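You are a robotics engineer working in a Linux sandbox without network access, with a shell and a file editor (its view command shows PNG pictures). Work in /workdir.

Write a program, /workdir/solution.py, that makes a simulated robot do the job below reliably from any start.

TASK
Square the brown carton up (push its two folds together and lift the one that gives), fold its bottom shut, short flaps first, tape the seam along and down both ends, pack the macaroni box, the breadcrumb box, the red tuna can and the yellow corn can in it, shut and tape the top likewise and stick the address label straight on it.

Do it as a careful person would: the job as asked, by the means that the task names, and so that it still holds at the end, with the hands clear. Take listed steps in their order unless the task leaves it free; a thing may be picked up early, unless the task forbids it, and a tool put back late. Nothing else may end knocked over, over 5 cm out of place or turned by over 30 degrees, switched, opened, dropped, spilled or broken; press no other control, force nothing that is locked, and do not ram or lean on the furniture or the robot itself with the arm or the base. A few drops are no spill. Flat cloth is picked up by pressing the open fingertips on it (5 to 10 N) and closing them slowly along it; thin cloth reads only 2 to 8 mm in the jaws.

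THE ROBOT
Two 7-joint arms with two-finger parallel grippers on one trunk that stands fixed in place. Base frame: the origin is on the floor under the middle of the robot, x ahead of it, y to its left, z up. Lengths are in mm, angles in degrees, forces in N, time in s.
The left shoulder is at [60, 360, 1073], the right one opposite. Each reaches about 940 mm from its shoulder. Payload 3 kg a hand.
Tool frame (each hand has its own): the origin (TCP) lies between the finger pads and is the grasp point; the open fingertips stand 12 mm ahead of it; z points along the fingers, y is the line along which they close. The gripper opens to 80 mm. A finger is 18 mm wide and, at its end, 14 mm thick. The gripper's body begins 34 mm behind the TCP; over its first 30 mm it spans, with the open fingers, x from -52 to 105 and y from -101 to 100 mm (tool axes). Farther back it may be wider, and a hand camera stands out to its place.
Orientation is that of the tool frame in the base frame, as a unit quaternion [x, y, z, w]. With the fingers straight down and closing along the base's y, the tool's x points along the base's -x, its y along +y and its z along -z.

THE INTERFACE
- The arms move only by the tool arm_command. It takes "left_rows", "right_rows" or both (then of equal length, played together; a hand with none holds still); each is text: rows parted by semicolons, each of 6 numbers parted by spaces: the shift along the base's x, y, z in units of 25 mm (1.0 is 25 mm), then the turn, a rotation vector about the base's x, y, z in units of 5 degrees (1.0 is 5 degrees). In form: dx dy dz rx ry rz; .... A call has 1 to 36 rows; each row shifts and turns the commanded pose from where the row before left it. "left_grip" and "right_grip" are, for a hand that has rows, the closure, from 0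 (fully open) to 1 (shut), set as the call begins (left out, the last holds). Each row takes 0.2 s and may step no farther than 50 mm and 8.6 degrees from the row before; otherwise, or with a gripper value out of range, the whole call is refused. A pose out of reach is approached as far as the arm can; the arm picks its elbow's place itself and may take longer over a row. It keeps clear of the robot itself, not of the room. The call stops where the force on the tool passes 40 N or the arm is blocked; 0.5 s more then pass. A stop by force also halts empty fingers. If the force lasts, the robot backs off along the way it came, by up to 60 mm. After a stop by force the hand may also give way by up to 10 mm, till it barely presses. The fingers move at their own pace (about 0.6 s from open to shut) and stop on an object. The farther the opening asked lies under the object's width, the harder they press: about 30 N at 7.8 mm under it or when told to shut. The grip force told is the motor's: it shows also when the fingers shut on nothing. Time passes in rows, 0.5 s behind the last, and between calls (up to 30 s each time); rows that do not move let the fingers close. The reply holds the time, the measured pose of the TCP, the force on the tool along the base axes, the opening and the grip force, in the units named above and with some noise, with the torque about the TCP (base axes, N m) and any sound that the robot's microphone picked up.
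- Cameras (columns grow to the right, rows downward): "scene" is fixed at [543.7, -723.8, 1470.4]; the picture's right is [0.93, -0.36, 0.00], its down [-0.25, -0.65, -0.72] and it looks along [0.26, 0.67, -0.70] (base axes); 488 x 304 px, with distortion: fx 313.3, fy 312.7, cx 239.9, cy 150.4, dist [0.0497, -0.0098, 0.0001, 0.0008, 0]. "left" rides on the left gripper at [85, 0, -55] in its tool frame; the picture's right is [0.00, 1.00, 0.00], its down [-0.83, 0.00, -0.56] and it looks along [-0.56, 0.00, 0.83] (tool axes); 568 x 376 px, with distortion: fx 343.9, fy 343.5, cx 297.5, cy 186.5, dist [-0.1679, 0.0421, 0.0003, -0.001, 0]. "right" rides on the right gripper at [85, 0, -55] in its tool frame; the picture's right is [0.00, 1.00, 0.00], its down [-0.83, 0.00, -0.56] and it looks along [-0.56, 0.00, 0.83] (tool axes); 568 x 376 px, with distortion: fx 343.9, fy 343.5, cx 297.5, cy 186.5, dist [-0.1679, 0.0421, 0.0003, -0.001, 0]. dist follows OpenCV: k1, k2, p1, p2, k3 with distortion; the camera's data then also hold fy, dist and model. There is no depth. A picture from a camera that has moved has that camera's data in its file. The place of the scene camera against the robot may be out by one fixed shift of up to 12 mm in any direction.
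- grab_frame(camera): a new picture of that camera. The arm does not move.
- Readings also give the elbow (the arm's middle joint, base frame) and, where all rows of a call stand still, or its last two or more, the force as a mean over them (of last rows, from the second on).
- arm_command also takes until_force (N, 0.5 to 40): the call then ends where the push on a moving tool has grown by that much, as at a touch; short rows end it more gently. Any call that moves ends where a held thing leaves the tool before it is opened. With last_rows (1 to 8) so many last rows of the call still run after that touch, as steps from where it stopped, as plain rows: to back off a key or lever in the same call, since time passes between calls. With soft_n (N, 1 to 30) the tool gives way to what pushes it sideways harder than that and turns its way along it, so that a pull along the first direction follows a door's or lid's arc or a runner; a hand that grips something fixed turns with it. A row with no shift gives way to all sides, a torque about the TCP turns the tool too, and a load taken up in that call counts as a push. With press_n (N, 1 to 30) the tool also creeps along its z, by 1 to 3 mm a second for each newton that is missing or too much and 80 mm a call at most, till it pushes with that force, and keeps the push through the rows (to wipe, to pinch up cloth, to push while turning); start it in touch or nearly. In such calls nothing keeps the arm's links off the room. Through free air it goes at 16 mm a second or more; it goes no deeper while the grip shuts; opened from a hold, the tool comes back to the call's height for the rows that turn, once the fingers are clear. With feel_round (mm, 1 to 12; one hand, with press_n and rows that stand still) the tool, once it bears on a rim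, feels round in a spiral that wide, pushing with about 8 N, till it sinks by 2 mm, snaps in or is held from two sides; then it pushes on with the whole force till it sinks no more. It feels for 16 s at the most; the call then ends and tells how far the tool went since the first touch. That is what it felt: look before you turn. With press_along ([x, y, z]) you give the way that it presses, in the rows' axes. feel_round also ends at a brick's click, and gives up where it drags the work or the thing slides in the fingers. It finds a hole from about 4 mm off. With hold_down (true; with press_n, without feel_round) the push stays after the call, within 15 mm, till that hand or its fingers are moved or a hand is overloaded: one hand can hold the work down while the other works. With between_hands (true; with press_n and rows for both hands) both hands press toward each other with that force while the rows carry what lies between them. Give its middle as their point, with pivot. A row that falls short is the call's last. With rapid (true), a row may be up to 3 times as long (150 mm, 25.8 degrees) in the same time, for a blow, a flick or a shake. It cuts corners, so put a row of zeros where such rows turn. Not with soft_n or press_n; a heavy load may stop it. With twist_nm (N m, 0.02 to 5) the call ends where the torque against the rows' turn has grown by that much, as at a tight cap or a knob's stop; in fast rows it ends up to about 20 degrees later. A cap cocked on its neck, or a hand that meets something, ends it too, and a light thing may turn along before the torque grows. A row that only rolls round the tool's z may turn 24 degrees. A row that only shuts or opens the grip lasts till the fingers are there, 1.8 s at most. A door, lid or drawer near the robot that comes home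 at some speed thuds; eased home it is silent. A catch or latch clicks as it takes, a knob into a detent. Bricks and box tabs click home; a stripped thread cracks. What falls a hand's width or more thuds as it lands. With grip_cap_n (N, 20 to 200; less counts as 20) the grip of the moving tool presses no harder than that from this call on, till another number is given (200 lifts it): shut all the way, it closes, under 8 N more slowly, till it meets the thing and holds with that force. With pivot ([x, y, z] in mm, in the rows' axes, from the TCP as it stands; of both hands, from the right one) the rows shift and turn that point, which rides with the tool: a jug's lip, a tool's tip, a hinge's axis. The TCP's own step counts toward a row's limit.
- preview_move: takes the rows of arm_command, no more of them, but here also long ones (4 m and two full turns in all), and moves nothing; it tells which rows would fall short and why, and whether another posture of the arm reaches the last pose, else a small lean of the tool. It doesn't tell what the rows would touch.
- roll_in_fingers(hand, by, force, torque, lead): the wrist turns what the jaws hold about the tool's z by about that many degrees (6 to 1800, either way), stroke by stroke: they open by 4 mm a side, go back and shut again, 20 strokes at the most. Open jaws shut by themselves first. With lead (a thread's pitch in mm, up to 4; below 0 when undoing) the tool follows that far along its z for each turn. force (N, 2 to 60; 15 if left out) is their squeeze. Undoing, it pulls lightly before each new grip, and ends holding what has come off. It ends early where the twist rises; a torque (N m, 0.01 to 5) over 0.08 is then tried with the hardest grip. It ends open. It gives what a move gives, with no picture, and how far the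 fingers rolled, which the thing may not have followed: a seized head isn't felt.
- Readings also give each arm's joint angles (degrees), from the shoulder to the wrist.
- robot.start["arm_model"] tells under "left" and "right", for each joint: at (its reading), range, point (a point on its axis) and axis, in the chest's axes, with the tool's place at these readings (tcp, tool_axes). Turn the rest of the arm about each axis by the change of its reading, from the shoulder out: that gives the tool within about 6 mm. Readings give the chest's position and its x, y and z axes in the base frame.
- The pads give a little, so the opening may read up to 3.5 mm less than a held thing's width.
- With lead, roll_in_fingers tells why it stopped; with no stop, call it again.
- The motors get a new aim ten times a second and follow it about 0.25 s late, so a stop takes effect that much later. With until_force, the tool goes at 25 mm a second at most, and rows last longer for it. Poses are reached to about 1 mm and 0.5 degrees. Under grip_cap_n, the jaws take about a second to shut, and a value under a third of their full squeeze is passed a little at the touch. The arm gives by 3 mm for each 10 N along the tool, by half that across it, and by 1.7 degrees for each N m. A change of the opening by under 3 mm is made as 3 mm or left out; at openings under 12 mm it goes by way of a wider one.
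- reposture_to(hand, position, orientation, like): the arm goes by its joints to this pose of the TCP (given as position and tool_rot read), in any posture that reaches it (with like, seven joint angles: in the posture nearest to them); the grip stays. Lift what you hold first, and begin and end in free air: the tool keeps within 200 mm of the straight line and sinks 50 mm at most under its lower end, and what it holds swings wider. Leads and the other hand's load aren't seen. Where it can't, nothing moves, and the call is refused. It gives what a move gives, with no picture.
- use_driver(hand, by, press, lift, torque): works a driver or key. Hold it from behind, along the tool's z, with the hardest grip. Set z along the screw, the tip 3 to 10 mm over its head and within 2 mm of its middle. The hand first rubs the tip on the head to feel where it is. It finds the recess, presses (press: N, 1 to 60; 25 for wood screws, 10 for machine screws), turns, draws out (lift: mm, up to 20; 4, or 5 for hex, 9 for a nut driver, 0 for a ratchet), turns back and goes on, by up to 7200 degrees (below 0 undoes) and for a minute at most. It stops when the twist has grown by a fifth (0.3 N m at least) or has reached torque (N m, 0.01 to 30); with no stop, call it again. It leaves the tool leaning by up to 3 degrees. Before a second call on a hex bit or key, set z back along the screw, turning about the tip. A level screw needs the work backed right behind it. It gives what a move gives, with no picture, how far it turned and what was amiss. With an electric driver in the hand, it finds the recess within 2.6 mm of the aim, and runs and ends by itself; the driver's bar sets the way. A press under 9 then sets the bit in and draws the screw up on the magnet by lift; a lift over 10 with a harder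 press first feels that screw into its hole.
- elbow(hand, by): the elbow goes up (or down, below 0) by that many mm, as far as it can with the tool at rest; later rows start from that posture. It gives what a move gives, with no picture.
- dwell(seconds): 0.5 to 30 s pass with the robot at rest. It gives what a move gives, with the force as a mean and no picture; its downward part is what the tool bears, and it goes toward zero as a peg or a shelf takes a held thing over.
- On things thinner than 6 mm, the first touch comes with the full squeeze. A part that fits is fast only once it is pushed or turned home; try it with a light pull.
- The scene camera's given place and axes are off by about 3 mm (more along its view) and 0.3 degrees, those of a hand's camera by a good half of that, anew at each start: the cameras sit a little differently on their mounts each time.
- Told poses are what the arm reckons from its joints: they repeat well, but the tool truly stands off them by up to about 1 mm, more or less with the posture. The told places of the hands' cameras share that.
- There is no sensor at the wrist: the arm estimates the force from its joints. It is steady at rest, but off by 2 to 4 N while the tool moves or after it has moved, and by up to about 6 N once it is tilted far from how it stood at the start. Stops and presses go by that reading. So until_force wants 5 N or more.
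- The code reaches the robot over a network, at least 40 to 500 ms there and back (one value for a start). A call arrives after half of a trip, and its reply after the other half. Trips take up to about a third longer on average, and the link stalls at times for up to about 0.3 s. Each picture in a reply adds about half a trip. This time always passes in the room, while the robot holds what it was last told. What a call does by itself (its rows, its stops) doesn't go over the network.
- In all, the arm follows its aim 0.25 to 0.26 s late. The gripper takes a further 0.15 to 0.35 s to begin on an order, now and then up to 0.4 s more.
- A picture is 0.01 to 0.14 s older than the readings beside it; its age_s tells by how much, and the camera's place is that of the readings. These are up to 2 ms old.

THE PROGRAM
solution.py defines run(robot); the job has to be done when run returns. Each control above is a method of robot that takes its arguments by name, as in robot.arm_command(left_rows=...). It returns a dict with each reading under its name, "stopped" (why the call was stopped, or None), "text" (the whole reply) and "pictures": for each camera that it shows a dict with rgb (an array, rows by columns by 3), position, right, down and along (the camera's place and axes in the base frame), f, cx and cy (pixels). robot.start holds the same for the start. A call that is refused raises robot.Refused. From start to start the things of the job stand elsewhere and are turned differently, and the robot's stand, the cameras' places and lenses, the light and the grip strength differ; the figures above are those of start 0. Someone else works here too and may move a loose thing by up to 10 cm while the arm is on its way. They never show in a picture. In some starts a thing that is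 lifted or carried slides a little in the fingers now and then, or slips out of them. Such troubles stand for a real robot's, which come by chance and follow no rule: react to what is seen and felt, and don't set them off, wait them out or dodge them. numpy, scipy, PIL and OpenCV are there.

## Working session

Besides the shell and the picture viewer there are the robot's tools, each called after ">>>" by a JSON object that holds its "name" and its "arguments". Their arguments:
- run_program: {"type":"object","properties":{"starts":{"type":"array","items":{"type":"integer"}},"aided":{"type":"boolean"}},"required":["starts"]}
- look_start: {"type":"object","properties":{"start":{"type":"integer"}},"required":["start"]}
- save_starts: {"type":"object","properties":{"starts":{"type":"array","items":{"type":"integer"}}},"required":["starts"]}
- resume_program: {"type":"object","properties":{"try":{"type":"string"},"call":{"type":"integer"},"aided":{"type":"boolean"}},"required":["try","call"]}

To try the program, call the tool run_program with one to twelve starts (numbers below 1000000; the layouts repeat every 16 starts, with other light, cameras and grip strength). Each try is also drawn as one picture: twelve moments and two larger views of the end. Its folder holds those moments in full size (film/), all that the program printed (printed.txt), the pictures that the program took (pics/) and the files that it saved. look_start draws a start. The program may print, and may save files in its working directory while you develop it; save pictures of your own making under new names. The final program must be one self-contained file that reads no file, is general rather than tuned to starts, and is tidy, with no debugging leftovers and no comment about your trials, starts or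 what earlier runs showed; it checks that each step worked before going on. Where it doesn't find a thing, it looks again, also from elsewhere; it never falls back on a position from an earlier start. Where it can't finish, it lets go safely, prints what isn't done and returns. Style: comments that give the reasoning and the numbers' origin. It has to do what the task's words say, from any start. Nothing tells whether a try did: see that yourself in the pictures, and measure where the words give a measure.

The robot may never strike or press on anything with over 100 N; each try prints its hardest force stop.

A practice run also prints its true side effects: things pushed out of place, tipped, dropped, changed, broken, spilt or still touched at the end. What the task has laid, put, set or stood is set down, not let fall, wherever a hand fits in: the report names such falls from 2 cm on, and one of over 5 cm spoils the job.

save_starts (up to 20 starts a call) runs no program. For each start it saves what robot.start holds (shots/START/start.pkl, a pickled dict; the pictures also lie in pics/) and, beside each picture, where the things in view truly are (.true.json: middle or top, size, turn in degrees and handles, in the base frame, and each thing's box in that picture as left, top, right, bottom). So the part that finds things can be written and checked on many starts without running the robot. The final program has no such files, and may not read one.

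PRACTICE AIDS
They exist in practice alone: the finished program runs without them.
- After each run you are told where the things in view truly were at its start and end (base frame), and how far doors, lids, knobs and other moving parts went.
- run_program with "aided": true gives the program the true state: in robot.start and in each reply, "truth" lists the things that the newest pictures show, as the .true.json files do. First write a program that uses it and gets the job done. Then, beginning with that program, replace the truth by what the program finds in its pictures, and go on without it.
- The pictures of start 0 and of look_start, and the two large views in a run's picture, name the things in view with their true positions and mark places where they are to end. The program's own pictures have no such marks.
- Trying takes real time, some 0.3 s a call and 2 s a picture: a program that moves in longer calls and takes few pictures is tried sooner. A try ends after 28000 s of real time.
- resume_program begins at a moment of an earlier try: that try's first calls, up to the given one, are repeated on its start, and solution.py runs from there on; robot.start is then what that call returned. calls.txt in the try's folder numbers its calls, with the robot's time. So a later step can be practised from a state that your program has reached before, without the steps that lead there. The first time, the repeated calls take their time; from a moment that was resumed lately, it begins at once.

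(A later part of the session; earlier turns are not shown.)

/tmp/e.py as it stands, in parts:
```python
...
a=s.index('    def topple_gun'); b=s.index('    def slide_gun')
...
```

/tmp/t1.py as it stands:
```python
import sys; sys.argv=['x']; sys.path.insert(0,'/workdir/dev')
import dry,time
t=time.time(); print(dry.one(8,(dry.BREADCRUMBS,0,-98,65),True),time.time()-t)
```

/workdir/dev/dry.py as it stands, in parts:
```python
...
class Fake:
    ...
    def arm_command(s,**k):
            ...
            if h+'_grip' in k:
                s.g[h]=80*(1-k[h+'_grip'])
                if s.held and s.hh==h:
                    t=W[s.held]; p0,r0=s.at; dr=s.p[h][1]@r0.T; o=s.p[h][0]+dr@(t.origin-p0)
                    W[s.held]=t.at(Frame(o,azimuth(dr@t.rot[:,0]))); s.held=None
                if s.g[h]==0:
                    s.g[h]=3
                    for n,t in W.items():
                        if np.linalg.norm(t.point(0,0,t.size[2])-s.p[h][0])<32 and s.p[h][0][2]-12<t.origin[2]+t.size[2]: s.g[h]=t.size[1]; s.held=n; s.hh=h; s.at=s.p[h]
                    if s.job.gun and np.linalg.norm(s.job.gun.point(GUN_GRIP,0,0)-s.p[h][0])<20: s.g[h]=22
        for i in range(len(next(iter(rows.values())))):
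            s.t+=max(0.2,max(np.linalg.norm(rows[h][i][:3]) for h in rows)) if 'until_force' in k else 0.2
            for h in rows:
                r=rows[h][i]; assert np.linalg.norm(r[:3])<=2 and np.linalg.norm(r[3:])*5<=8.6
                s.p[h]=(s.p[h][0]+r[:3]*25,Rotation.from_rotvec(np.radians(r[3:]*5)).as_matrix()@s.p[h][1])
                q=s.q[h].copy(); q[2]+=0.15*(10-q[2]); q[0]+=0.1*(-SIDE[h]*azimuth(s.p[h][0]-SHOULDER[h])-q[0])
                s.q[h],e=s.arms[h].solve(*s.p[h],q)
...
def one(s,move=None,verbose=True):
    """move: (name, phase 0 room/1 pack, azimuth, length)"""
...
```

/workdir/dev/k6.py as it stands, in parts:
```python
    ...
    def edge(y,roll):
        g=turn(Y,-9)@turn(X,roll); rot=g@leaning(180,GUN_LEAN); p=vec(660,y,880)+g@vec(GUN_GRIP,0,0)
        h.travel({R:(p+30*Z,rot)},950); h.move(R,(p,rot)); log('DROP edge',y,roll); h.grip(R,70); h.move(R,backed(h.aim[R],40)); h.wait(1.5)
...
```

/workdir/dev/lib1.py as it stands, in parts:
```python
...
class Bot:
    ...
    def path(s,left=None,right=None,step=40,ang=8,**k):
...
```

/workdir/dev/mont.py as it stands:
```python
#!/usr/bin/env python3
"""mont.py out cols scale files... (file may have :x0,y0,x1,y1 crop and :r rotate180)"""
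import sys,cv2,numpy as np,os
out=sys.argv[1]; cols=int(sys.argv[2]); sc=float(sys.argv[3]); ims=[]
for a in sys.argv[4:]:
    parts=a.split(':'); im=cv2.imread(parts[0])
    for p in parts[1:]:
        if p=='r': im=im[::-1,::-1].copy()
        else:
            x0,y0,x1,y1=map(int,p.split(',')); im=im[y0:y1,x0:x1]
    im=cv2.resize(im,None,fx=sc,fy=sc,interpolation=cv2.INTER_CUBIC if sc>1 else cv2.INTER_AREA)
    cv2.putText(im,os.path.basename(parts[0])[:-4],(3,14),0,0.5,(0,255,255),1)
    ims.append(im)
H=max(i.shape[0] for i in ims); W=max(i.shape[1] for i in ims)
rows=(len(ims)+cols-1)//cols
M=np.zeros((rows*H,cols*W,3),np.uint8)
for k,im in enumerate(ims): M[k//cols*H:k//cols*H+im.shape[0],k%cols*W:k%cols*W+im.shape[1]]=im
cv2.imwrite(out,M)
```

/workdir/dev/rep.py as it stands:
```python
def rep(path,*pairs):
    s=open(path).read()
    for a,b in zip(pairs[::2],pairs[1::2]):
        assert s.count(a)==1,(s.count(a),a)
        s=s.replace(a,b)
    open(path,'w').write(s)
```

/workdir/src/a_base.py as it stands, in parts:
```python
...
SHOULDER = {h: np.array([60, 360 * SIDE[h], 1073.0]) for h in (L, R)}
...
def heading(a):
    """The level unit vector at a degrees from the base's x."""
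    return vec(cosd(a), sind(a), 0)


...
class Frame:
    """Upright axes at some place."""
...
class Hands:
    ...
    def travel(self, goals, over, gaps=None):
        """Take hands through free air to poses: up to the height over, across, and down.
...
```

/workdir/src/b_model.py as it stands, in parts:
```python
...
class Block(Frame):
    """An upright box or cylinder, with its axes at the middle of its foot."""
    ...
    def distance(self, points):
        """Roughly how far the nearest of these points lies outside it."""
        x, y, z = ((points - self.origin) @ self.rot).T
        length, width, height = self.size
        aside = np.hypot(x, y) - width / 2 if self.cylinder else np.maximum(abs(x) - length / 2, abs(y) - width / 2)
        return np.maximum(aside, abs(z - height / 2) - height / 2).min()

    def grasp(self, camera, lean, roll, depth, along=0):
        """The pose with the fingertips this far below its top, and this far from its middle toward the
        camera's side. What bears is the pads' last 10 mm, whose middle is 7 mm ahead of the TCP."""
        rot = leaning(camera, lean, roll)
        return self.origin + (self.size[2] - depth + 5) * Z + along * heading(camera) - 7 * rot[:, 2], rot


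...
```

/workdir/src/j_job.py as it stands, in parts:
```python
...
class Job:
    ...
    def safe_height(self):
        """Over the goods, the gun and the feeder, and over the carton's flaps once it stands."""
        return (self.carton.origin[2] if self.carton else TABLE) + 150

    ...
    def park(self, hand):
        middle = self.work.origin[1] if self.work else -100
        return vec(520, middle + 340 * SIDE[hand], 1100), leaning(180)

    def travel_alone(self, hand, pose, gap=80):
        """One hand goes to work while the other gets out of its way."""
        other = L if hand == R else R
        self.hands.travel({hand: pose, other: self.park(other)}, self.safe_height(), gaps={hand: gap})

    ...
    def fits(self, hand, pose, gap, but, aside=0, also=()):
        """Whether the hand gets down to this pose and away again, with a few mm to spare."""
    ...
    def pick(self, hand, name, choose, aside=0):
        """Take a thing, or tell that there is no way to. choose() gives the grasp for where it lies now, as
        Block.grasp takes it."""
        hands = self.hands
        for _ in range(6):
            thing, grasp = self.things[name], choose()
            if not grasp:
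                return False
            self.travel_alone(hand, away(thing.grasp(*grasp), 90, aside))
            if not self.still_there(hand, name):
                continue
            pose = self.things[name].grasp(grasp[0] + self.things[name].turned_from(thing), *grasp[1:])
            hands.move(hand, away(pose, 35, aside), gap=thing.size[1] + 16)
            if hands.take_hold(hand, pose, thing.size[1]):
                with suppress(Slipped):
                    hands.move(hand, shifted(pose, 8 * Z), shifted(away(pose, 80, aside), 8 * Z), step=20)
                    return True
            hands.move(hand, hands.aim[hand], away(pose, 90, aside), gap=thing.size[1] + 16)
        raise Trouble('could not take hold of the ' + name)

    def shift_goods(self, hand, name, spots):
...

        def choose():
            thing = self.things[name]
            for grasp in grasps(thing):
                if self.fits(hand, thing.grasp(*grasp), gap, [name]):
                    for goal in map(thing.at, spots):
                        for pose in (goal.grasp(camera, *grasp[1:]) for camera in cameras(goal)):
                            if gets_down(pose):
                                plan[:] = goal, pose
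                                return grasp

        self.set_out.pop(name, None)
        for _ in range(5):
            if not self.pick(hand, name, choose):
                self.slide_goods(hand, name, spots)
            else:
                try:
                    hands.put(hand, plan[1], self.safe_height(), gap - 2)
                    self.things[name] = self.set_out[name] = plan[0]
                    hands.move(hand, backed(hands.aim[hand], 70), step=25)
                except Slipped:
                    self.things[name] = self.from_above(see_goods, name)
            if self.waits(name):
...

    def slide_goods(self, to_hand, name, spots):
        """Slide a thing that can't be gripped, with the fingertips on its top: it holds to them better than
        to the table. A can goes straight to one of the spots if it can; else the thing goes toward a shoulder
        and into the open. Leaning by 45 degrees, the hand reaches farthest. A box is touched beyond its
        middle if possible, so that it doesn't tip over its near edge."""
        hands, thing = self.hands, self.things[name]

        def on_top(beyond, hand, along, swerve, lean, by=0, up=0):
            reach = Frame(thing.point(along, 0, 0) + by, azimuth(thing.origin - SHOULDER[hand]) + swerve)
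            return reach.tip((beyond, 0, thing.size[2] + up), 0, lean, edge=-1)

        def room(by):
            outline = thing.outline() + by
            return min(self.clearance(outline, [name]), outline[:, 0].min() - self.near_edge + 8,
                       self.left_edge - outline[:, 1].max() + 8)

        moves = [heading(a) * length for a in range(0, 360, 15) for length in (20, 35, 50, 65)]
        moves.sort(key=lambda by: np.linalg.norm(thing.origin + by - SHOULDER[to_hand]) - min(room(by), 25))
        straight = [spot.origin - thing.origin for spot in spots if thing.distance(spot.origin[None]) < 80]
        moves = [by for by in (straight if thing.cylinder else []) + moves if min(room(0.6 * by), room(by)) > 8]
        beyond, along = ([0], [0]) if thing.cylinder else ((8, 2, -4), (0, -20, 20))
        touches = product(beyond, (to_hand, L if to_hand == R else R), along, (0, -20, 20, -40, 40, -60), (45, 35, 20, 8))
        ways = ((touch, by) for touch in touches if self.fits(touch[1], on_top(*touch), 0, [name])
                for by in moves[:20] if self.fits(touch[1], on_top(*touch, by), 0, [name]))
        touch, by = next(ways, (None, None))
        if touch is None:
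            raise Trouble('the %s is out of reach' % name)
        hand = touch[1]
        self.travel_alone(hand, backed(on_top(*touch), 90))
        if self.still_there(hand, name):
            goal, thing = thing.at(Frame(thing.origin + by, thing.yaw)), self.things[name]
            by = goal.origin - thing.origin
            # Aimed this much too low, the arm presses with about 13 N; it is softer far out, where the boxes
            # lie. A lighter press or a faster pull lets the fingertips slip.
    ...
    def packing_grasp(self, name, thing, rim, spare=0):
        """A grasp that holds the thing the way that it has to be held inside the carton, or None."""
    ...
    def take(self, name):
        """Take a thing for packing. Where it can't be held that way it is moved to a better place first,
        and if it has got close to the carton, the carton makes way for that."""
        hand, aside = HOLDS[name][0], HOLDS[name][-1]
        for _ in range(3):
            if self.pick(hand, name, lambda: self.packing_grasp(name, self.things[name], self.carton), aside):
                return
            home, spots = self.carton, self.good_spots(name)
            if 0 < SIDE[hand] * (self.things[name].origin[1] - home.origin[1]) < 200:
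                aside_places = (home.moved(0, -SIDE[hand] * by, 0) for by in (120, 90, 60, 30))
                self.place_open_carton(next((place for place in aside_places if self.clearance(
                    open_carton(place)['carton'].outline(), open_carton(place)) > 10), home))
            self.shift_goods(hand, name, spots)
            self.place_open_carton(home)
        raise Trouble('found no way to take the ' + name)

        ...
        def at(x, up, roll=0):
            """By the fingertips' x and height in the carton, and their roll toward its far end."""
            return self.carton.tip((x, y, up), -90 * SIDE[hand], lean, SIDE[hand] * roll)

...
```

```bash
cd /workdir; cat src/a_base.py
```

```text
from contextlib import contextmanager, suppress
from itertools import chain, islice, product

import cv2
import numpy as np
from scipy.spatial.transform import Rotation

X, Y, Z = np.eye(3)
L, R = 'left', 'right'
SIDE = {L: 1, R: -1}
CAMERA = np.array([85, 0, -55.0])       # in the tool's axes
SHOULDER = {h: np.array([60, 360 * SIDE[h], 1073.0]) for h in (L, R)}


def vec(*a):
    return np.array(a, float)


def unit(v):
    v = np.asarray(v, float)
    return v / np.linalg.norm(v)


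def sind(a):
    return np.sin(np.radians(a))


def cosd(a):
    return np.cos(np.radians(a))


def heading(a):
    """The level unit vector at a degrees from the base's x."""
    return vec(cosd(a), sind(a), 0)


def azimuth(v):
    return np.degrees(np.arctan2(v[1], v[0]))


def wrapped(a, period=360):
    return (a + period / 2) % period - period / 2


def turn(axis, degrees):
    return Rotation.from_rotvec(unit(axis) * np.radians(degrees)).as_matrix()


def turn_between(a, b):
    """The rotation vector, in degrees, that takes orientation a to b."""
    return np.degrees(Rotation.from_matrix(b @ a.T).as_rotvec())


def leaning(camera, lean=0, roll=0):
    """The tool pointing down, with its camera on the side of this azimuth.

    lean swings the fingers toward the camera's side, which raises the camera; roll then turns the tool
    about that level direction, which raises one finger over the other.
    """
    x = heading(camera)
    y = np.cross(-Z, x)
    return turn(x, roll) @ turn(y, lean) @ np.column_stack([x, y, -Z])


def backed(pose, by):
    """The pose drawn back along the fingers."""
    return pose[0] - by * pose[1][:, 2], pose[1]


def shifted(pose, by):
    return pose[0] + by, pose[1]


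class Frame:
    """Upright axes at some place."""

    def __init__(self, origin, yaw=0.0):
        self.origin, self.yaw, self.rot = np.array(origin, float), yaw, turn(Z, yaw)

    def point(self, x, y, z):
        return self.origin + self.rot @ vec(x, y, z)

    def moved(self, x, y, z, yaw=0):
        return Frame(self.point(x, y, z), self.yaw + yaw)

    def tip(self, point, camera, lean=0, roll=0, edge=0):
        """The pose with the fingertips at this point: their middle, or their edge toward (1) or away
        from (-1) the camera. They stand 12 mm ahead of the TCP and are 18 mm wide."""
        rot = leaning(self.yaw + camera, lean, roll)
        return self.point(*point) - 12 * rot[:, 2] - 9 * edge * rot[:, 0], rot


class Trouble(Exception):
    """A step could not be done."""


class Stopped(Trouble):
    """The robot ended a move early."""


class Slipped(Trouble):
    """A thing has left the fingers."""


class Arm:
    """Kinematics of one arm, from the model that the robot gives."""

    def __init__(self, start, hand):
        model = start['arm_model'][hand]
        chest = np.array(start['chest position'])
        self.at = np.array(model['at'], float)
        self.low, self.high = (np.array(model['range'], float) + [4, -4]).T
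        self.low[3] = max(self.low[3], 30)      # short of the stretched elbow
        self.points = np.array(model['point']) + chest
        self.axes = np.array([unit(a) for a in model['axis']])
        self.tcp = np.array(model['tcp']) + chest
        self.rot = Rotation.from_matrix(np.array(model['tool_axes']).T).as_matrix()

    def forward(self, q):
        steps = Rotation.from_rotvec(self.axes * np.radians(q - self.at)[:, None]).as_matrix()
        rot, shift, points, axes = np.eye(3), np.zeros(3), [], []
        for point, axis, step in zip(self.points, self.axes, steps):
            points.append(rot @ point + shift)
            axes.append(rot @ axis)
            shift = shift + rot @ (point - step @ point)
            rot = rot @ step
        return rot @ self.tcp + shift, rot @ self.rot, np.array(points), np.array(axes)

    def solve(self, p, rot, q):
        """Joint angles for a pose, searched from q, and how far (mm) they miss it."""
        q = np.clip(np.array(q, float), self.low, self.high)
        for _ in range(40):
            here, here_rot, points, axes = self.forward(q)
            error = np.r_[(p - here) / 300, np.radians(turn_between(here_rot, rot))]
            if np.linalg.norm(error) < 1e-3:
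                break
            jacobian = np.vstack([np.cross(axes, here - points).T / 300, axes.T])
            free = np.ones(7)
            for _ in range(3):
                j = jacobian * free
                dq = np.degrees(j.T @ np.linalg.solve(j @ j.T + 1e-3 * np.eye(6), error))
                held = ((q <= self.low) & (dq < 0)) | ((q >= self.high) & (dq > 0))
                if not held.any():
                    break
                free[held] = 0
            q = np.clip(q + dq * min(1, 20 / max(1e-9, abs(dq).max())), self.low, self.high)
        return q, 300 * np.linalg.norm(error)


class Hands:
    """The robot, commanded by absolute poses instead of rows."""

    def __init__(self, robot):
        self.robot = robot
        self.last = robot.start
        self.arms = {h: Arm(robot.start, h) for h in (L, R)}
        self.aim = {h: self.pose(h) for h in (L, R)}
        self.holds = {}             # by hand: the width of what it holds, and the pose that puts it back
        self.heard = ''

    def call(self, name, **arguments):
        reply = getattr(self.robot, name)(**arguments)
        if 'left_position' in reply:
            self.last = reply
        self.heard += ' '.join(line for line in reply['text'].split('\n') if line.startswith('heard'))
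        return reply

    def pose(self, hand):
        rot = Rotation.from_quat(self.last[hand + '_tool_rot']).as_matrix()
        return np.array(self.last[hand + '_position'], float), rot

    def force(self, hand):
        return np.array(self.last[hand + '_contact_force'], float)

    def gap(self, hand):
        return self.last[hand + '_finger_gap']

    def joints(self, hand):
        return np.array(self.last[hand + '_joint angles'], float)

    def follow(self, ways, step=45, swing=8, gaps=None, **options):
        """Play lists of poses, {hand: [(position, orientation), ...]}, together.

        step (mm) and swing (degrees) are the most per row of 0.2 s.
        """
        rows, ends = {h: [] for h in ways}, {h: [] for h in ways}
        at = {h: self.aim[h] for h in ways}
        for i in range(max(len(way) for way in ways.values())):
            legs = {}
            for h, way in ways.items():
                p, rot = way[min(i, len(way) - 1)]
                legs[h] = (p - at[h][0], turn_between(at[h][1], rot))
            n = max(max(np.linalg.norm(d) / step, np.linalg.norm(r) / swing) for d, r in legs.values())
            n = max(1, int(np.ceil(n - 1e-6)))
            for h, (d, r) in legs.items():
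                for _ in range(n):
                    rows[h].append(' '.join('%.4f' % v for v in np.r_[d / n / 25, r / n / 5]))
                    at[h] = (at[h][0] + d / n, Rotation.from_rotvec(np.radians(r / n)).as_matrix() @ at[h][1])
                    ends[h].append(at[h])
        for h, gap in (gaps or {}).items():
            options[h + '_grip'] = 1 - gap / 80
            self.holds.pop(h, None)
        count = len(next(iter(rows.values())))
        for first in range(0, count, 36):
            reply = self.call('arm_command', **{h + '_rows': '; '.join(rows[h][first:first + 36]) for h in ways},
                              **options)
            for h in ways:
                self.aim[h] = ends[h][min(first + 36, count) - 1]
            # 40 N, the most that the arm pushes with, bend it by less than this.
            short = any(np.linalg.norm(self.pose(h)[0] - self.aim[h][0]) > 25 or
                        np.linalg.norm(turn_between(self.pose(h)[1], self.aim[h][1])) > 10 for h in ways)
            empty = [h for h, (width, _) in self.holds.items() if self.gap(h) < width - 8]
            if reply['stopped'] or short or empty:
                self.settle((L, R) if reply['stopped'] else ways)       # a stop also ends the other hand's push
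                if empty:
                    del self.holds[empty[0]]
                    print('The %s hand has lost what it held.' % empty[0])
                    raise Slipped('it slipped out of the fingers')
                raise Stopped(reply['stopped'] or 'a pose was out of reach')

    def settle(self, hands):
        """Count the next rows from where the hands are, so that small errors don't add up."""
        for h in hands:
            self.aim[h] = self.pose(h)

    def move(self, hand, *poses, gap=None, **options):
        self.follow({hand: poses}, gaps=None if gap is None else {hand: gap}, **options)

    def shift(self, hand, by, **options):
        self.move(hand, shifted(self.aim[hand], by), **options)

    def meets(self, hand, *poses, force=10, **options):
        """Move slowly, and tell whether the hand met something on the way and stopped there."""
        try:
            self.move(hand, *poses, until_force=force, **options)
        except Stopped:
            return True
        return False

    def grip(self, hand, gap, **options):
        self.shift(hand, np.zeros(3), gap=gap, **options)
        return self.gap(hand)

    def take_hold(self, hand, pose, width, back=None):
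        """Go the last bit to a grasp and shut the fingers. Tell whether they hold a thing this wide. If the
        job has to be given up, the thing is put down at the pose back, or else where it was taken."""
        if self.meets(hand, pose) or not -5 < self.grip(hand, 0) - width < width / 5:
            return False
        self.holds[hand] = width, back or pose
        return True

    def put(self, hand, pose, over, gap):
        """Carry what the hand holds to this pose, lower it until it stands, and open the fingers."""
        self.travel({hand: shifted(pose, 25 * Z)}, over)
        self.meets(hand, pose, force=7)
        self.grip(hand, gap)

    def wait(self, seconds):
        self.call('dwell', seconds=seconds)

    def travel(self, goals, over, gaps=None):
        """Take hands through free air to poses: up to the height over, across, and down.

        The last joint can't go all round, so the tool's turn about the vertical is counted out in full
        instead of being taken the shortest way.
        """
        spans = {}
        for h, (p, rot) in goals.items():
            self.unwind(h, 75)
            here, here_rot = self.aim[h]
            spans[h] = (self.unwound(h, here, here_rot, 180 + SIDE[h] * self.joints(h)[6]),
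                        self.unwound(h, p, rot, 180 - SIDE[h] * 45))
        count = 1 + int(max(np.linalg.norm(b - a) for a, b in spans.values()) / 8)
        ways = {}
        for h, (a, b) in spans.items():
            first, last = (self.raised(h, pose, over) for pose in (self.aim[h], goals[h]))
            ways[h] = []
            for t in np.linspace(0, 1, count + 1):
                *swing, camera = a + t * (b - a)
                rot = Rotation.from_rotvec(np.radians([*swing, 0])).as_matrix() @ leaning(camera)
                ways[h].append((first + t * (last - first), rot))
            ways[h].append(goals[h])
        self.follow(ways, step=48, swing=8.4, gaps=gaps)
        self.settle(goals)

    def raised(self, hand, pose, height):
        """The place at this height over a pose, drawn in toward the shoulder where the arm is too short."""
        p, rot = pose
        if p[2] >= height:
            return p
        places = [vec(p[0], p[1], height) - by * heading(azimuth(p - SHOULDER[hand])) for by in range(0, 100, 15)]
        return next((place for place in places if self.reaches(hand, (place, rot))), places[0])

    def unwound(self, hand, p, rot, near):
        """The fingers' swing from straight down (about x and y) and the camera's azimuth, the latter
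        within half a turn of near, which is counted from the direction in which the arm reaches."""
        axis = np.cross(-Z, rot[:, 2])
        sine = np.linalg.norm(axis)
        swing = axis / max(sine, 1e-9) * np.arctan2(sine, -rot[2, 2])
        camera = azimuth(Rotation.from_rotvec(-swing).apply(rot[:, 0]))
        near += azimuth(p - SHOULDER[hand])
        return vec(*np.degrees(swing[:2]), near + wrapped(camera - near))

    def posture(self, hand, pose):
        """Joint angles for a pose with the elbow up, and how far they miss it."""
        p, rot = pose
        reach = azimuth(p - SHOULDER[hand])
        last = SIDE[hand] * (self.unwound(hand, p, rot, 180 - SIDE[hand] * 45)[2] - reach - 180)
        return self.arms[hand].solve(p, rot, vec(-SIDE[hand] * reach, 50, 0, 80, 0, 50, last))

    def reaches(self, hand, pose):
        return self.posture(hand, pose)[1] < 1

    def unwind(self, hand, limit):
        """With the upper arm upright, joints 1 and 3 can wind up against each other until one of them
        meets its end. Past the limit this undoes that, high up, since the hand swings wide meanwhile."""
        if abs(self.joints(hand)[2]) > limit:
            p, rot = pose = self.raised(hand, self.aim[hand], 1100), self.aim[hand][1]
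            with suppress(Stopped):
                self.move(hand, pose)
            with suppress(self.robot.Refused):
                self.call('reposture_to', hand=hand, position=p.tolist(),
                          orientation=Rotation.from_matrix(rot).as_quat().tolist(),
                          like=self.posture(hand, pose)[0].tolist())
            self.settle([hand])
```

```bash
cd /workdir; cat > dev/mc.py <<'E'
"""mc.py part nparts count names phases: Monte-Carlo of displaced things in the dry run"""
import sys,random,time; a=sys.argv[1:]; sys.argv=['x']; sys.path.insert(0,'/workdir/dev')
import dry
N={'t':dry.TUNA,'c':dry.CORN,'m':dry.MACARONI,'b':dry.BREADCRUMBS}
rnd=random.Random(1); cases=[(rnd.randrange(16),(N[rnd.choice(a[3])],int(rnd.choice(a[4])),rnd.randrange(360),rnd.randrange(35,100))) for _ in range(int(a[2]))]
res=[]
for s,m in cases[int(a[0])::int(a[1])]:
    res.append(dry.one(s,m,False))
print('ok',res.count(True),'failed',res.count(False),'skipped',res.count(None))
E
time (for p in 0 1; do OMP_NUM_THREADS=1 timeout 280 python3 dev/mc.py $p 2 140 mb 0 > /tmp/mc_$p.txt 2>&1 & done; wait); cat /tmp/mc_0.txt /tmp/mc_1.txt | sed 's/t[0-9]* [0-9]* [0-9]* cpu[0-9]* work.*MOVED/MOVED/; s/\.\]/]/g; s/\. / /g; s/  */ /g' | cut -c1-260
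```

```text
layout 10 ('macaroni box', 0, 13, 36) MOVED [ 917 -101]>[952 -93]; pull maca >[952 -93]; FAILED make room for the carton: the macaroni box is out of reach
layout 3 ('macaroni box', 0, 61, 77) MOVED [892 34]>[929 101]; pull maca >[929 101]; FAILED make room for the carton: the macaroni box is out of reach
layout 3 ('macaroni box', 0, 20, 38) MOVED [892 34]>[927 47]; pull maca >[927 47]; FAILED make room for the carton: the macaroni box is out of reach
layout 15 ('breadcrumb box', 0, 51, 99) MOVED [ 900 -251]>[ 962 -174]; pull brea >[ 962 -174]; FAILED make room for the carton: the breadcrumb box is out of reach
layout 10 ('macaroni box', 0, 153, 90) MOVED [ 917 -101]>[837 -60]; pull maca >[837 -60]; FAILED make room for the carton: could not take hold of the macaroni box
layout 13 ('macaroni box', 0, 138, 57) MOVED [908 -85]>[866 -47]; pull maca >[866 -47]; FAILED make room for the carton: could not take hold of the macaroni box
layout 15 ('macaroni box', 0, 23, 42) MOVED [891 -99]>[930 -83]; pull maca >[930 -83]; FAILED make room for the carton: the macaroni box is out of reach
layout 8 ('breadcrumb box', 0, 303, 49) MOVED [ 882 -184]>[ 909 -225]; pull brea >[ 865 -250]; pull brea >[ 851 -264]; pull brea >[ 865 -250]; pull brea >[ 851 -264]; pull brea >[ 865 -250]; FAILED make room for the carton: found no way to move the breadcrumb 
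ok 33 failed 8 skipped 29
layout 3 ('macaroni box', 0, 112, 37) MOVED [892 34]>[878 68]; pull maca >[878 68]; pull maca >[861 5]; FAILED make room for the carton: could not take hold of the macaroni box
ok 33 failed 1 skipped 36
real	2m59.727s
user	5m24.236s
sys	0m0.308s
```

```bash
cd /workdir; cp -r src /tmp/src_bak_1830; python3 - <<'E'
import sys; sys.path.insert(0,'dev')
from rep import rep
rep('src/j_job.py',
'''        """Take a thing, or tell that there is no way to. choose() gives the grasp for where it lies now, as
        Block.grasp takes it."""''',
'''        """Take a thing, or tell that there is no way to. choose(thing) gives the grasp for where it lies, as
        Block.grasp takes it."""''',
'''            thing, grasp = self.things[name], choose()
''','''            thing, grasp = self.things[name], choose(self.things[name])
''',
'''        def choose():
            thing = self.things[name]
            for grasp''','''        def choose(thing):
            for grasp''',
'''self.slide_goods(hand, name, spots)''','''self.slide_goods(hand, name, spots, choose)''',
'''    def slide_goods(self, to_hand, name, spots):
        """Slide a thing that can't be gripped, with the fingertips on its top: it holds to them better than
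        to the table. A can goes straight to one of the spots if it can; else the thing goes toward a shoulder
        and into the open. Leaning by 45 degrees, the hand reaches farthest. A box is touched beyond its
        middle if possible, so that it doesn't tip over its near edge."""''',
'''    def slide_goods(self, to_hand, name, spots, choose):
        """Slide a thing that can't be gripped, with the fingertips on its top: it holds to them better than
        to the table. A can goes straight to one of the spots if it can. Else the thing goes toward a shoulder
        and into the open, if possible to where choose finds a grasp. Leaning by 45 degrees, the hand reaches
        farthest. A box is touched beyond its middle if possible, so that it doesn't tip over its near edge."""''',
'''        moves = [heading(a) * length for a in range(0, 360, 15) for length in (20, 35, 50, 65)]
        moves.sort(key=lambda by: np.linalg.norm(thing.origin + by - SHOULDER[to_hand]) - min(room(by), 25))
        straight = [spot.origin - thing.origin for spot in spots if thing.distance(spot.origin[None]) < 80]
        moves = [by for by in (straight if thing.cylinder else []) + moves if min(room(0.6 * by), room(by)) > 8]
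        beyond, along = ([0], [0]) if thing.cylinder else ((8, 2, -4), (0, -20, 20))
        touches = product(beyond, (to_hand, L if to_hand == R else R), along, (0, -20, 20, -40, 40, -60), (45, 35, 20, 8))
        ways = ((touch, by) for touch in touches if self.fits(touch[1], on_top(*touch), 0, [name])
                for by in moves[:20] if self.fits(touch[1], on_top(*touch, by), 0, [name]))
        touch, by = next(ways, (None, None))
''',
'''        def free(moves):
            return [by for by in moves if min(room(0.6 * by), room(by)) > 8]

        def ways(moves):
            beyond, along = ([0], [0]) if thing.cylinder else ((8, 2, -4), (0, -20, 20, -40, 40))
            for touch in product(beyond, (to_hand, OTHER[to_hand]), along, (0, -20, 20, -40, 40, -60), (45, 35, 20, 8)):
                if moves and self.fits(touch[1], on_top(*touch), 0, [name]):
                    yield from ((touch, by) for by in moves if self.fits(touch[1], on_top(*touch, by), 0, [name]))

        straight = free(spot.origin - thing.origin for spot in spots
                        if thing.cylinder and thing.distance(spot.origin[None]) < 80)
        moves = free(heading(a) * length for a in range(0, 360, 15) for length in (20, 35, 50, 65))
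        moves.sort(key=lambda by: np.linalg.norm(thing.origin + by - SHOULDER[to_hand]) - min(room(by), 25))
        grippable = (by for by in moves[:40] if choose(thing.at(Frame(thing.origin + by, thing.yaw))))
        touch, by = next(chain(ways(straight + list(islice(grippable, 8))), ways(moves[:20])), (None, None))
''',
'''lambda: self.packing_grasp(name, self.things[name], self.carton), aside)''','''lambda thing: self.packing_grasp(name, thing, self.carton), aside)''',
'''        other = L if hand == R else R
        self.hands.travel({hand: pose, other: self.park(other)}, self.safe_height(), gaps={hand: gap})''',
'''        self.hands.travel({hand: pose, OTHER[hand]: self.park(OTHER[hand])}, self.safe_height(), gaps={hand: gap})''')
rep('src/a_base.py','SIDE = {L: 1, R: -1}\n','SIDE, OTHER = {L: 1, R: -1}, {L: R, R: L}\n')
E
sed -i 's/<32 and s.p\[h\]/<45 and s.p[h]/' dev/dry.py
python3 /tmp/t1.py | cut -c1-400; cat > /tmp/t2.py <<'E'
import sys; a=sys.argv[1]; sys.argv=['x']; sys.path.insert(0,'/workdir/dev')
import dry,time
M,B=dry.MACARONI,dry.BREADCRUMBS
for s,m in [(10,(M,0,13,36)),(3,(M,0,61,77)),(3,(M,0,20,38)),(15,(B,0,51,99)),(10,(M,0,153,90)),(13,(M,0,138,57)),(15,(M,0,23,42)),(8,(B,0,303,49)),(3,(M,0,112,37))][int(a)::2]:
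    dry.one(s,m,True)
E
time (for p in 0 1; do OMP_NUM_THREADS=1 timeout 280 python3 /tmp/t2.py $p > /tmp/mc_$p.txt 2>&1 & done; wait); cat /tmp/mc_0.txt /tmp/mc_1.txt | grep -v 'near [a-z ]* [1-9] ' | sed 's/t[0-9]* [0-9]* [0-9]* \(cpu[0-9]*\) work.*MOVED/\1 MOVED/; s/\.\]/]/g; s/\. / /g; s/  */ /g' | cut -c1-260
```

```text
layout 8 ('breadcrumb box', 0, -98, 65) t306 153 38 cpu15 work [668. -44.] shif tuna >[646. 178.]; shif corn >[586. 238.]; slide [-31.  49.] y-4 {'tape': 0}; MOVED [ 882. -184.]>[ 873. -248.]; pull brea >[ 856. -185.]; shif brea >[ 828. -189.]; shif maca >[ 828. -189.]
     make_room/pick:212 left near feeder 4 [648. 136. 782.]
     make_room/pick:214 left near feeder 4 [648. 136. 790.]
     make_room/slide_goods:307 right near tape roll -6 [ 881. -247.  788.]
     make_room/slide_goods:308 right near tape roll -6 [ 881. -245.  788.]
True 15.024161577224731
layout 10 ('macaroni box', 0, 13, 36) cpu36 MOVED [ 917 -101]>[952 -93]; pull maca >[952 -93]; FAILED make room for the carton: the macaroni box is out of reach
 make_room/shift_goods:253 left near tuna can -5 [721 63 782]
layout 3 ('macaroni box', 0, 20, 38) cpu78 MOVED [892 34]>[927 47]; pull maca >[927 47]; FAILED make room for the carton: the macaroni box is out of reach
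layout 10 ('macaroni box', 0, 153, 90) cpu5 MOVED [ 917 -101]>[837 -60]; pull maca >[837 -60]; shif maca >[ 828 -320]
 make_room/shift_goods:253 left near tuna can -5 [721 63 782]
layout 15 ('macaroni box', 0, 23, 42) cpu30 MOVED [891 -99]>[930 -83]; pull maca >[930 -83]; pull maca >[ 873 -115]; shif maca >[ 828 -320]
 make_room/slide_goods:308 right near macaroni box -0 [ 905 -137 794]
layout 3 ('macaroni box', 0, 112, 37) cpu42 MOVED [892 34]>[878 68]; pull maca >[878 68]; pull maca >[861 5]; shif maca >[ 828 -172]
 make_room/slide_goods:308 left near macaroni box -10 [870 8 794]
layout 3 ('macaroni box', 0, 61, 77) cpu62 MOVED [892 34]>[929 101]; pull maca >[929 101]; FAILED make room for the carton: the macaroni box is out of reach
layout 15 ('breadcrumb box', 0, 51, 99) cpu28 MOVED [ 900 -251]>[ 962 -174]; pull brea >[ 962 -174]; FAILED make room for the carton: the breadcrumb box is out of reach
layout 13 ('macaroni box', 0, 138, 57) cpu4 MOVED [908 -85]>[866 -47]; pull maca >[866 -47]; shif maca >[ 828 -320]
layout 8 ('breadcrumb box', 0, 303, 49) cpu14 MOVED [ 882 -184]>[ 909 -225]; pull brea >[ 852 -192]; shif brea >[ 828 -189]; shif maca >[ 828 -189]
 make_room/slide_goods:308 right near tape roll -2 [ 890 -207 788]
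real	3m12.047s
user	4m58.790s
sys	0m0.142s
```

```bash
cd /workdir; time (OMP_NUM_THREADS=1 W=260 dev/d | grep layout | sed 's/t[0-9]* [0-9]* [0-9]* work//' > /tmp/d_new.txt); grep -h -o 'layout [0-9]* .*cpu[0-9]*' /tmp/dry_*.txt | tr '\n' ';'; grep pull /tmp/d_new.txt; mv src /tmp/src_new; cp -r /tmp/src_bak_1830 src; L=$(grep pull /tmp/d_new.txt | awk '{print $2}'); OMP_NUM_THREADS=1 W=260 dev/d $L | grep layout | sed 's/t[0-9]* [0-9]* [0-9]* work//'; rm -r src; mv /tmp/src_new src; grep -c FAILED /tmp/d_new.txt
```

```text
layout 0  t874 348 71 cpu6;layout 1  t896 360 74 cpu6;layout 10  t899 361 74 cpu9;layout 11  t839 325 66 cpu6;layout 12  t907 368 76 cpu8;layout 13  t888 355 73 cpu7;layout 14  t874 346 71 cpu6;layout 15  t901 355 73 cpu8;layout 2  t842 334 69 cpu5;layout 3  t886 353 72 cpu42;layout 4  t875 350 72 cpu6;layout 5  t882 347 71 cpu9;layout 6  t860 335 68 cpu8;layout 7  t896 360 74 cpu10;layout 8  t891 355 72 cpu7;layout 9  t891 359 74 cpu9;layout 0  [ 668 -132] shif corn >[586 113]; slide [-45 45] y-3 {'tape': 0, 'feed': 0}; pull brea >[ 848 -278]; shif brea >[ 828 -277]; shif maca >[ 828 -277]
layout 1  [ 668 -175] shif tuna >[676 59]; shif corn >[586 59]; slide [-55 9] y-0 {'maca': 4}; pull brea >[ 845 -393]; shif brea >[ 828 -320]; shif maca >[ 828 -320]
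layout 3  [668 -27] slide [-55 4] y-0 {'maca': 5}; pull brea >[ 862 -215]; pull brea >[ 844 -246]; shif brea >[ 828 -172]; pull maca >[859 -22]; shif maca >[ 828 -172]
layout 5  [ 668 -175] shif tuna >[721 68]; slide [-54 8] y-0 ; pull brea >[ 870 -293]; shif brea >[ 828 -320]; shif maca >[ 828 -320]
layout 6  [ 668 -128] slide [-14 12] y16 ; shif brea >[ 828 -272]; pull maca >[ 862 -147]; shif maca >[ 828 -273]
layout 7  [ 668 -175] shif corn >[586 38]; shif tuna >[676 38]; slide [-65 48] y-2 {'tape': 0}; shif brea >[ 828 -320]; pull maca >[ 860 -189]; shif maca >[ 828 -320]
layout 9  [ 668 -175] shif corn >[586 68]; shif tuna >[721 68]; slide [-40 24] y-11 {'tape': 3}; shif brea >[ 828 -320]; pull maca >[ 850 -190]; shif maca >[ 828 -320]
layout 10  [ 668 -175] shif tuna >[721 63]; shif corn >[586 63]; slide [-55 7] y-0 ; shif brea >[ 828 -320]; pull maca >[ 854 -118]; shif maca >[ 828 -320]
layout 12  [ 668 -175] shif corn >[586 23]; shif tuna >[676 23]; slide [-65 29] y19 {'brea': 0}; pull brea >[ 865 -348]; shif brea >[ 828 -320]; pull maca >[ 861 -194]; shif maca >[ 828 -320]
layout 13  [ 668 -175] shif corn >[586 113]; slide [-56 43] y-6 {'tape': 0}; pull brea >[ 848 -278]; shif brea >[ 828 -320]; pull maca >[ 852 -118]; shif maca >[ 828 -320]
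layout 14  [ 668 -175] shif corn >[691 63]; slide [-54 8] y-0 ; shif brea >[ 828 -320]; pull maca >[ 834 -194]; shif maca >[ 828 -320]
layout 15  [ 668 -175] shif tuna >[646 63]; slide [-22 20] y-15 ; pull brea >[ 844 -283]; shif brea >[ 828 -320]; pull maca >[ 845 -145]; shif maca >[ 828 -320]
layout 0  [ 668 -132] shif corn >[586 113]; slide [-45 45] y-3 {'tape': 0, 'feed': 0}; pull brea >[ 848 -278]; shif brea >[ 828 -277]; shif maca >[ 828 -277]
layout 1  [ 668 -175] shif tuna >[676 59]; shif corn >[586 59]; slide [-55 9] y-0 {'maca': 4}; pull brea >[ 845 -393]; shif brea >[ 828 -320]; shif maca >[ 828 -320]
layout 3  [668 -27] slide [-55 4] y-0 {'maca': 5}; pull brea >[ 862 -215]; pull brea >[ 844 -246]; shif brea >[ 828 -172]; pull maca >[859 -22]; shif maca >[ 828 -172]
layout 5  [ 668 -175] shif tuna >[721 68]; slide [-54 8] y-0 ; pull brea >[ 870 -293]; shif brea >[ 828 -320]; shif maca >[ 828 -320]
layout 6  [ 668 -128] slide [-14 12] y16 ; shif brea >[ 828 -272]; pull maca >[ 862 -147]; shif maca >[ 828 -273]
layout 7  [ 668 -175] shif corn >[586 38]; shif tuna >[676 38]; slide [-65 48] y-2 {'tape': 0}; shif brea >[ 828 -320]; pull maca >[ 860 -189]; shif maca >[ 828 -320]
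layout 9  [ 668 -175] shif corn >[586 68]; shif tuna >[721 68]; slide [-40 24] y-11 {'tape': 3}; shif brea >[ 828 -320]; pull maca >[ 850 -190]; shif maca >[ 828 -320]
layout 10  [ 668 -175] shif tuna >[721 63]; shif corn >[586 63]; slide [-55 7] y-0 ; shif brea >[ 828 -320]; pull maca >[ 854 -118]; shif maca >[ 828 -320]
layout 12  [ 668 -175] shif corn >[586 23]; shif tuna >[676 23]; slide [-65 29] y19 {'brea': 0}; pull brea >[ 865 -348]; shif brea >[ 828 -320]; pull maca >[ 861 -194]; shif maca >[ 828 -320]
layout 13  [ 668 -175] shif corn >[586 113]; slide [-56 43] y-6 {'tape': 0}; pull brea >[ 848 -278]; shif brea >[ 828 -320]; pull maca >[ 852 -118]; shif maca >[ 828 -320]
layout 14  [ 668 -175] shif corn >[691 63]; slide [-54 8] y-0 ; shif brea >[ 828 -320]; pull maca >[ 834 -194]; shif maca >[ 828 -320]
layout 15  [ 668 -175] shif tuna >[646 63]; slide [-22 20] y-15 ; pull brea >[ 844 -283]; shif brea >[ 828 -320]; pull maca >[ 845 -145]; shif maca >[ 828 -320]
0
real	1m21.110s
user	2m37.320s
sys	0m0.760s
```

```bash
cd /workdir; cat dev/vis.py; ls runs/103_start615/pics | sed -n 1,200p | grep png | tr '\n' ' '; N=12 dev/sum 103 2>/dev/null | grep -A14 615 | cut -c1-200 | head -30
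```

```text
import sys,glob,json,pickle,os,time
os.chdir('/workdir'); sys.path.insert(0,'dev')
exec(''.join(open(f).read()+'\n' for f in sorted(glob.glob('src/[a-y]*.py'))))
from cam import load
np.set_printoptions(precision=1,suppress=True,linewidth=200)
def mkview(f,eyes,gap=80):
    c=load(f); h=f[:-4].split('_')[-1] if f.endswith('png') else f.split('_')[-1]; r={'pictures':{h:c}}
    for k in (L,R): r[k+'_position']=[0,0,3000]; r[k+'_tool_rot']=[0,1,0,0]; r[k+'_finger_gap']=gap
    if h!='scene':
        y=c['right']; x=-0.8288*c['down']-0.5595*c['along']; x/=np.linalg.norm(x); rot=np.column_stack([x,y,np.cross(x,y)])
        r[h+'_position']=c['position']-rot@CAMERA; r[h+'_tool_rot']=Rotation.from_matrix(rot).as_quat()
    H=Hands.__new__(Hands); H.last=r
    return eyes.view(c,h,H)
def draw(v,fits,scale=1,crop=False):
    im=np.ascontiguousarray(np.uint8(v.rgb[:,:,::-1])); im[v.open==0]=im[v.open==0]//2+[60,0,60]
    im=cv2.resize(im,None,fx=scale,fy=scale,interpolation=cv2.INTER_CUBIC); allp=[]
    for f in fits:
        w,p,n=v.silhouette(f.parts(f.values))
        if not len(p): continue
        e,ok,fl=v.edges(f.colours,p,n,2); allp.append(p)
        for q,o in zip(p,ok): cv2.circle(im,tuple(int(t) for t in (q+0.5)*scale),1,(255,255,0) if o else (0,0,255),-1)
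    return im
def sheet(ims,cols,out='/tmp/m.png'):
    H=max(i.shape[0] for i in ims); W=max(i.shape[1] for i in ims); M=np.zeros((-(-len(ims)//cols)*H,cols*W,3),np.uint8)
    for k,im in enumerate(ims): M[k//cols*H:k//cols*H+im.shape[0],k%cols*W:k%cols*W+im.shape[1]]=im
    cv2.imwrite(out,M)
def shot(s):
    T={}
    for f in glob.glob(f'shots/{s}/pics/*.true.json'):
        d=json.load(open(f)); d=d if isinstance(d,list) else d.get('things',d)
        for t in d: T[t['name']]=t
    e=Eyes(); return [mkview(f'shots/{s}/pics/000_{h}.png',e) for h in (L,R)],T
000_left.png 000_right.png 000_scene.png 002_left.png 003_right.png 006_left.png 019_left.png 020_right.png 022_right.png 030_left.png 031_right.png 034_right.png 047_left.png 048_right.png 051_right.png 058_right.png 061_right.png 069_right.png 078_left.png 079_right.png 081_right.png 084_left.png 085_right.png 087_right.png 090_left.png 091_right.png 093_right.png 096_left.png 097_right.png 099_right.png 102_left.png 103_right.png 105_right.png 108_left.png 109_right.png 111_right.png 114_left.png 115_right.png 116_left.png 117_right.png 118_scene.png == 103_start615: The right hand has lost what it held. The right hand has lost what it held. FAILED make room for the carton could not take hold of the macaroni box Tr
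#52 t95 r pick:1047 e23.9/0 858 -206 846 g0 stopped in row 4 (right hand): the held thing left the tool
#60 t107 r shift_goo:1087 e69.5/4 834 -302 899 g0 stopped in row 4 (right hand): the held thing left the tool
SEE goods maca NOT did not see the macaroni box
SEE goods maca NOT did not see the macaroni box
SEE goods maca NOT did not see the macaroni box
```

```bash
cd /workdir; python3 dev/mont.py /tmp/a.png 2 1.3 runs/103_start615/pics/078_left.png runs/103_start615/pics/079_right.png runs/103_start615/pics/081_right.png runs/103_start615/pics/087_right.png; grep -n "SEE goods\|^#7[0-9]\|^#8[0-9]" runs/103_start615/log.txt | sed -n 1,200p | tail -42 | cut -c1-130; cat dev/hooks.py | head -70
```

```text
116:SEE goods maca [ 867.6 -205.3  750. ] y104.0  q1.00/1.00/137 ERR [-1.4 -0.3  0. ] -0.0
128:SEE goods maca [ 861.8 -237.9  750. ] y125.7  q0.83/0.99/77 ERR [ 11.8   4.1 -16. ] 14.7
133:SEE goods maca [ 842.8 -245.1  750. ] y103.0  q0.57/1.00/138 ERR [ -7.2  -3.1 -16. ] -8.0
140:SEE goods maca [ 861.2 -237.4  750. ] y125.6  q0.84/0.97/79 ERR [ 11.2   4.6 -16. ] 14.6
143:#70 pic right
145:SEE goods maca NOT did not see the macaroni box
146:#71 t128 l from_abov:915 e0.8/0.5 500.2 90.5 1129.4 F -1.5 1.1 0.6 T -0.23 -0.23 -0.01 g79.4 q 18 -7 12 118 2 69 29 
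147:#71 t128 r from_abov:915 e0.3/0.5 590.2 -379.8 1130.1 F -0.6 1.1 -0.5 T -0.13 -0.17 -0.08 g79.8 q 56 -9 -55 115 -8 69 4 
148:#72 pic left
150:#73 pic right
152:SEE goods maca [ 861.5 -238.2  750. ] y125.6  q0.84/0.97/77 ERR [ 11.5   3.8 -16. ] 14.6
153:#74 t133 r travel_al:982 e1.2/0.5 849.8 -220.7 871.4 F 1.5 1.0 0.6 T -0.33 0.10 0.00 g79.8 q 24 62 -23 54 10 61 -116 
154:#74 t133 l travel_al:982 e1.8/0.3 519.9 165.9 1101.6 F -1.5 -1.1 0.7 T 0.11 -0.29 0.22 g79.4 q 14 -9 7 124 1 64 22 
155:#75 pic right
157:SEE goods maca [ 843.  -245.2  750. ] y103.2  q0.56/1.00/140 ERR [ -7.   -3.2 -16. ] -7.8
158:#76 t137 l from_abov:915 e0.4/0.4 500.0 90.4 1129.8 F -0.5 -0.2 -0.1 T -0.08 -0.26 0.28 g79.4 q 18 -7 12 118 1 69 30 
159:#76 t137 r from_abov:915 e1.8/0.5 590.2 -381.7 1129.4 F -1.3 0.9 -0.6 T -0.14 -0.22 0.09 g79.8 q 57 -9 -56 115 -8 70 4 
160:#77 pic left
162:#78 pic right
164:SEE goods maca [ 861.1 -237.6  750. ] y125.5  q0.85/0.97/78 ERR [ 11.1   4.4 -16. ] 14.5
165:#79 t142 r travel_al:982 e1.2/0.4 849.7 -220.9 872.0 F 1.3 -0.4 -0.6 T -0.05 0.23 0.03 g79.8 q 26 62 -25 55 12 60 -117 
166:#79 t142 l travel_al:982 e0.8/0.3 520.0 165.5 1099.4 F -1.6 -0.7 0.1 T 0.06 -0.37 0.04 g79.4 q 14 -9 8 125 1 64 21 
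167:#80 pic right
169:SEE goods maca [ 843.1 -245.3  750. ] y103.3  q0.56/1.00/140 ERR [ -6.9  -3.3 -16. ] -7.7
170:#81 t146 l from_abov:915 e0.6/0.3 500.0 90.5 1129.6 F -3.1 0.9 0.0 T -0.08 -0.33 0.17 g79.4 q 17 -7 13 118 1 68 30 
171:#81 t146 r from_abov:915 e0.5/0.4 590.2 -379.6 1129.8 F 0.6 0.9 -0.4 T -0.09 0.11 -0.11 g79.8 q 62 -11 -60 115 -10 69 6 
172:#82 pic left
174:#83 pic right
176:SEE goods maca [ 861.6 -237.8  750. ] y125.4  q0.79/0.97/78 ERR [ 11.6   4.2 -16. ] 14.4
177:#84 t150 r travel_al:982 e1.3/0.1 849.2 -221.5 869.8 F 1.9 0.9 -0.6 T -0.26 0.18 -0.11 g79.8 q 26 63 -27 56 15 60 -118 
178:#84 t150 l travel_al:982 e0.9/0.3 519.3 165.1 1100.6 F -2.2 -0.8 -0.3 T 0.12 -0.36 0.11 g79.4 q 14 -9 8 125 1 64 21 
179:#85 pic right
181:SEE goods maca NOT did not see the macaroni box
182:#86 t155 l from_abov:915 e0.6/0.4 500.3 89.8 1129.5 F -1.2 1.2 0.4 T -0.16 -0.10 0.10 g79.4 q 17 -7 13 118 2 69 30 
183:#86 t155 r from_abov:915 e1.1/0.3 589.9 -379.6 1131.0 F -1.0 1.3 -1.4 T -0.24 -0.07 0.08 g79.8 q 66 -13 -64 115 -12 70 7 
184:#87 pic left
186:#88 pic right
188:SEE goods maca [ 861.6 -237.6  750. ] y125.6  q0.82/0.97/77 ERR [ 11.6   4.4 -16. ] 14.6
189:#89 t159 r travel_al:982 e1.4/0.4 849.5 -221.4 872.2 F 0.8 0.1 -0.4 T -0.10 0.18 -0.04 g79.8 q 28 63 -29 56 16 60 -118 
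190:#89 t159 l travel_al:982 e1.3/0.4 519.4 165.5 1101.1 F -1.2 0.6 0.4 T -0.10 -0.19 0.03 g79.4 q 14 -9 8 125 1 64 21 
193:SEE goods maca NOT did not see the macaroni box
200:SEE goods maca [ 861.2 -237.9  750. ] y125.4  q0.82/0.97/78 ERR [ 11.2   4.1 -16. ] 14.4

import pickle as _pk, time as _time
np.set_printoptions(precision=1, suppress=True, linewidth=220)
_log=open('log.txt','w'); _T0=_time.time()
def log(*a): print(*a,file=_log,flush=True)
Hands.n=0; Hands.quiet=False
_call=Hands.call
def _c(s,name,**k):
    r=_call(s,name,**k); s.n+=1
    if name=='grab_frame': log(f'#{s.n} pic {k["camera"]}'); s.shot=r
    elif name!='arm_command' and 'left_position' in r and 'hand' in k: show(s,k['hand'],name)
    return r
Hands.call=_c
def show(s,h,tag=''):
    l=s.last
    import re
    txt=[x for x in l['text'].split('\n') if not re.match(r'(left|right)_[a-z_ ]+:|chest |t:|stops so far|(left|right) joints allow',x)]
    log(f"#{s.n} t{l['t']:.0f} {h[0]} {tag}",' '.join('%.1f'%v for v in l[h+'_position']),'F',' '.join('%.1f'%v for v in l[h+'_contact_force']),'T',' '.join('%.2f'%v for v in l[h+'_wrist_torque']),'g%.1f'%l[h+'_finger_gap'],'q',' '.join('%d'%x for x in l[h+'_joint angles']),' | '.join(txt).replace('the force on the tool changed by as much as was asked; the commanded pose now lies on the row\'s line, as far along as the tool got','UF')[:400])
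_f=Hands.follow
def _fo(s,ways,**k):
    import sys
    f=sys._getframe(1); where=''
    while f and not where:
        if type(f.f_locals.get('self')).__name__=='Job': where='%s:%d'%(f.f_code.co_name[:9],f.f_lineno)
        f=f.f_back
    try: return _f(s,ways,**k)
    finally:
        for h,w in ways.items():
            p,rot=s.pose(h); show(s,h,where+' e%.1f/%.1f'%(np.linalg.norm(p-w[-1][0]),np.linalg.norm(turn_between(rot,w[-1][1]))))
Hands.follow=_fo
def truth(s,*keys):
    o=[]
    for t in s.shot.get('truth',[]):
        n=t['name']
        if any(k in n for k in keys or ['']) and 'inside' not in n:
            n=n.replace('brown carton ','').replace(' flap','').replace('bottom','b').replace(' top',' t').replace(' wall',' W')
            o.append(f"{n} {t['now']:.0f}" + (f"@{[int(x) for x in t['centre']]}" if ' W' in n else '') if 'now' in t else f"{n} {[int(x) for x in t['centre']]} y{t['yaw']:.0f} t{t['tilt']}")
    if o: log('   TRUTH','; '.join(sorted(o)))
def pic(s,cam,*keys):
    p=s.look(cam); truth(s,*(keys or ['carton'])); return p
def mark(s,name,state=None):
    log('MARK',name,'call',s.n,'real %.0f'%(_time.time()-_T0))
    _pk.dump((s.n,s.aim,state),open('ck_%s.pkl'%name,'wb'))
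def restore(s):
    s.n,s.aim,state=_pk.loads(_CK); return state
def tv(s,name):
    for t in s.last.get('truth',[]):
        if t['name']=='brown carton '+name or t['name']==name: return t
```

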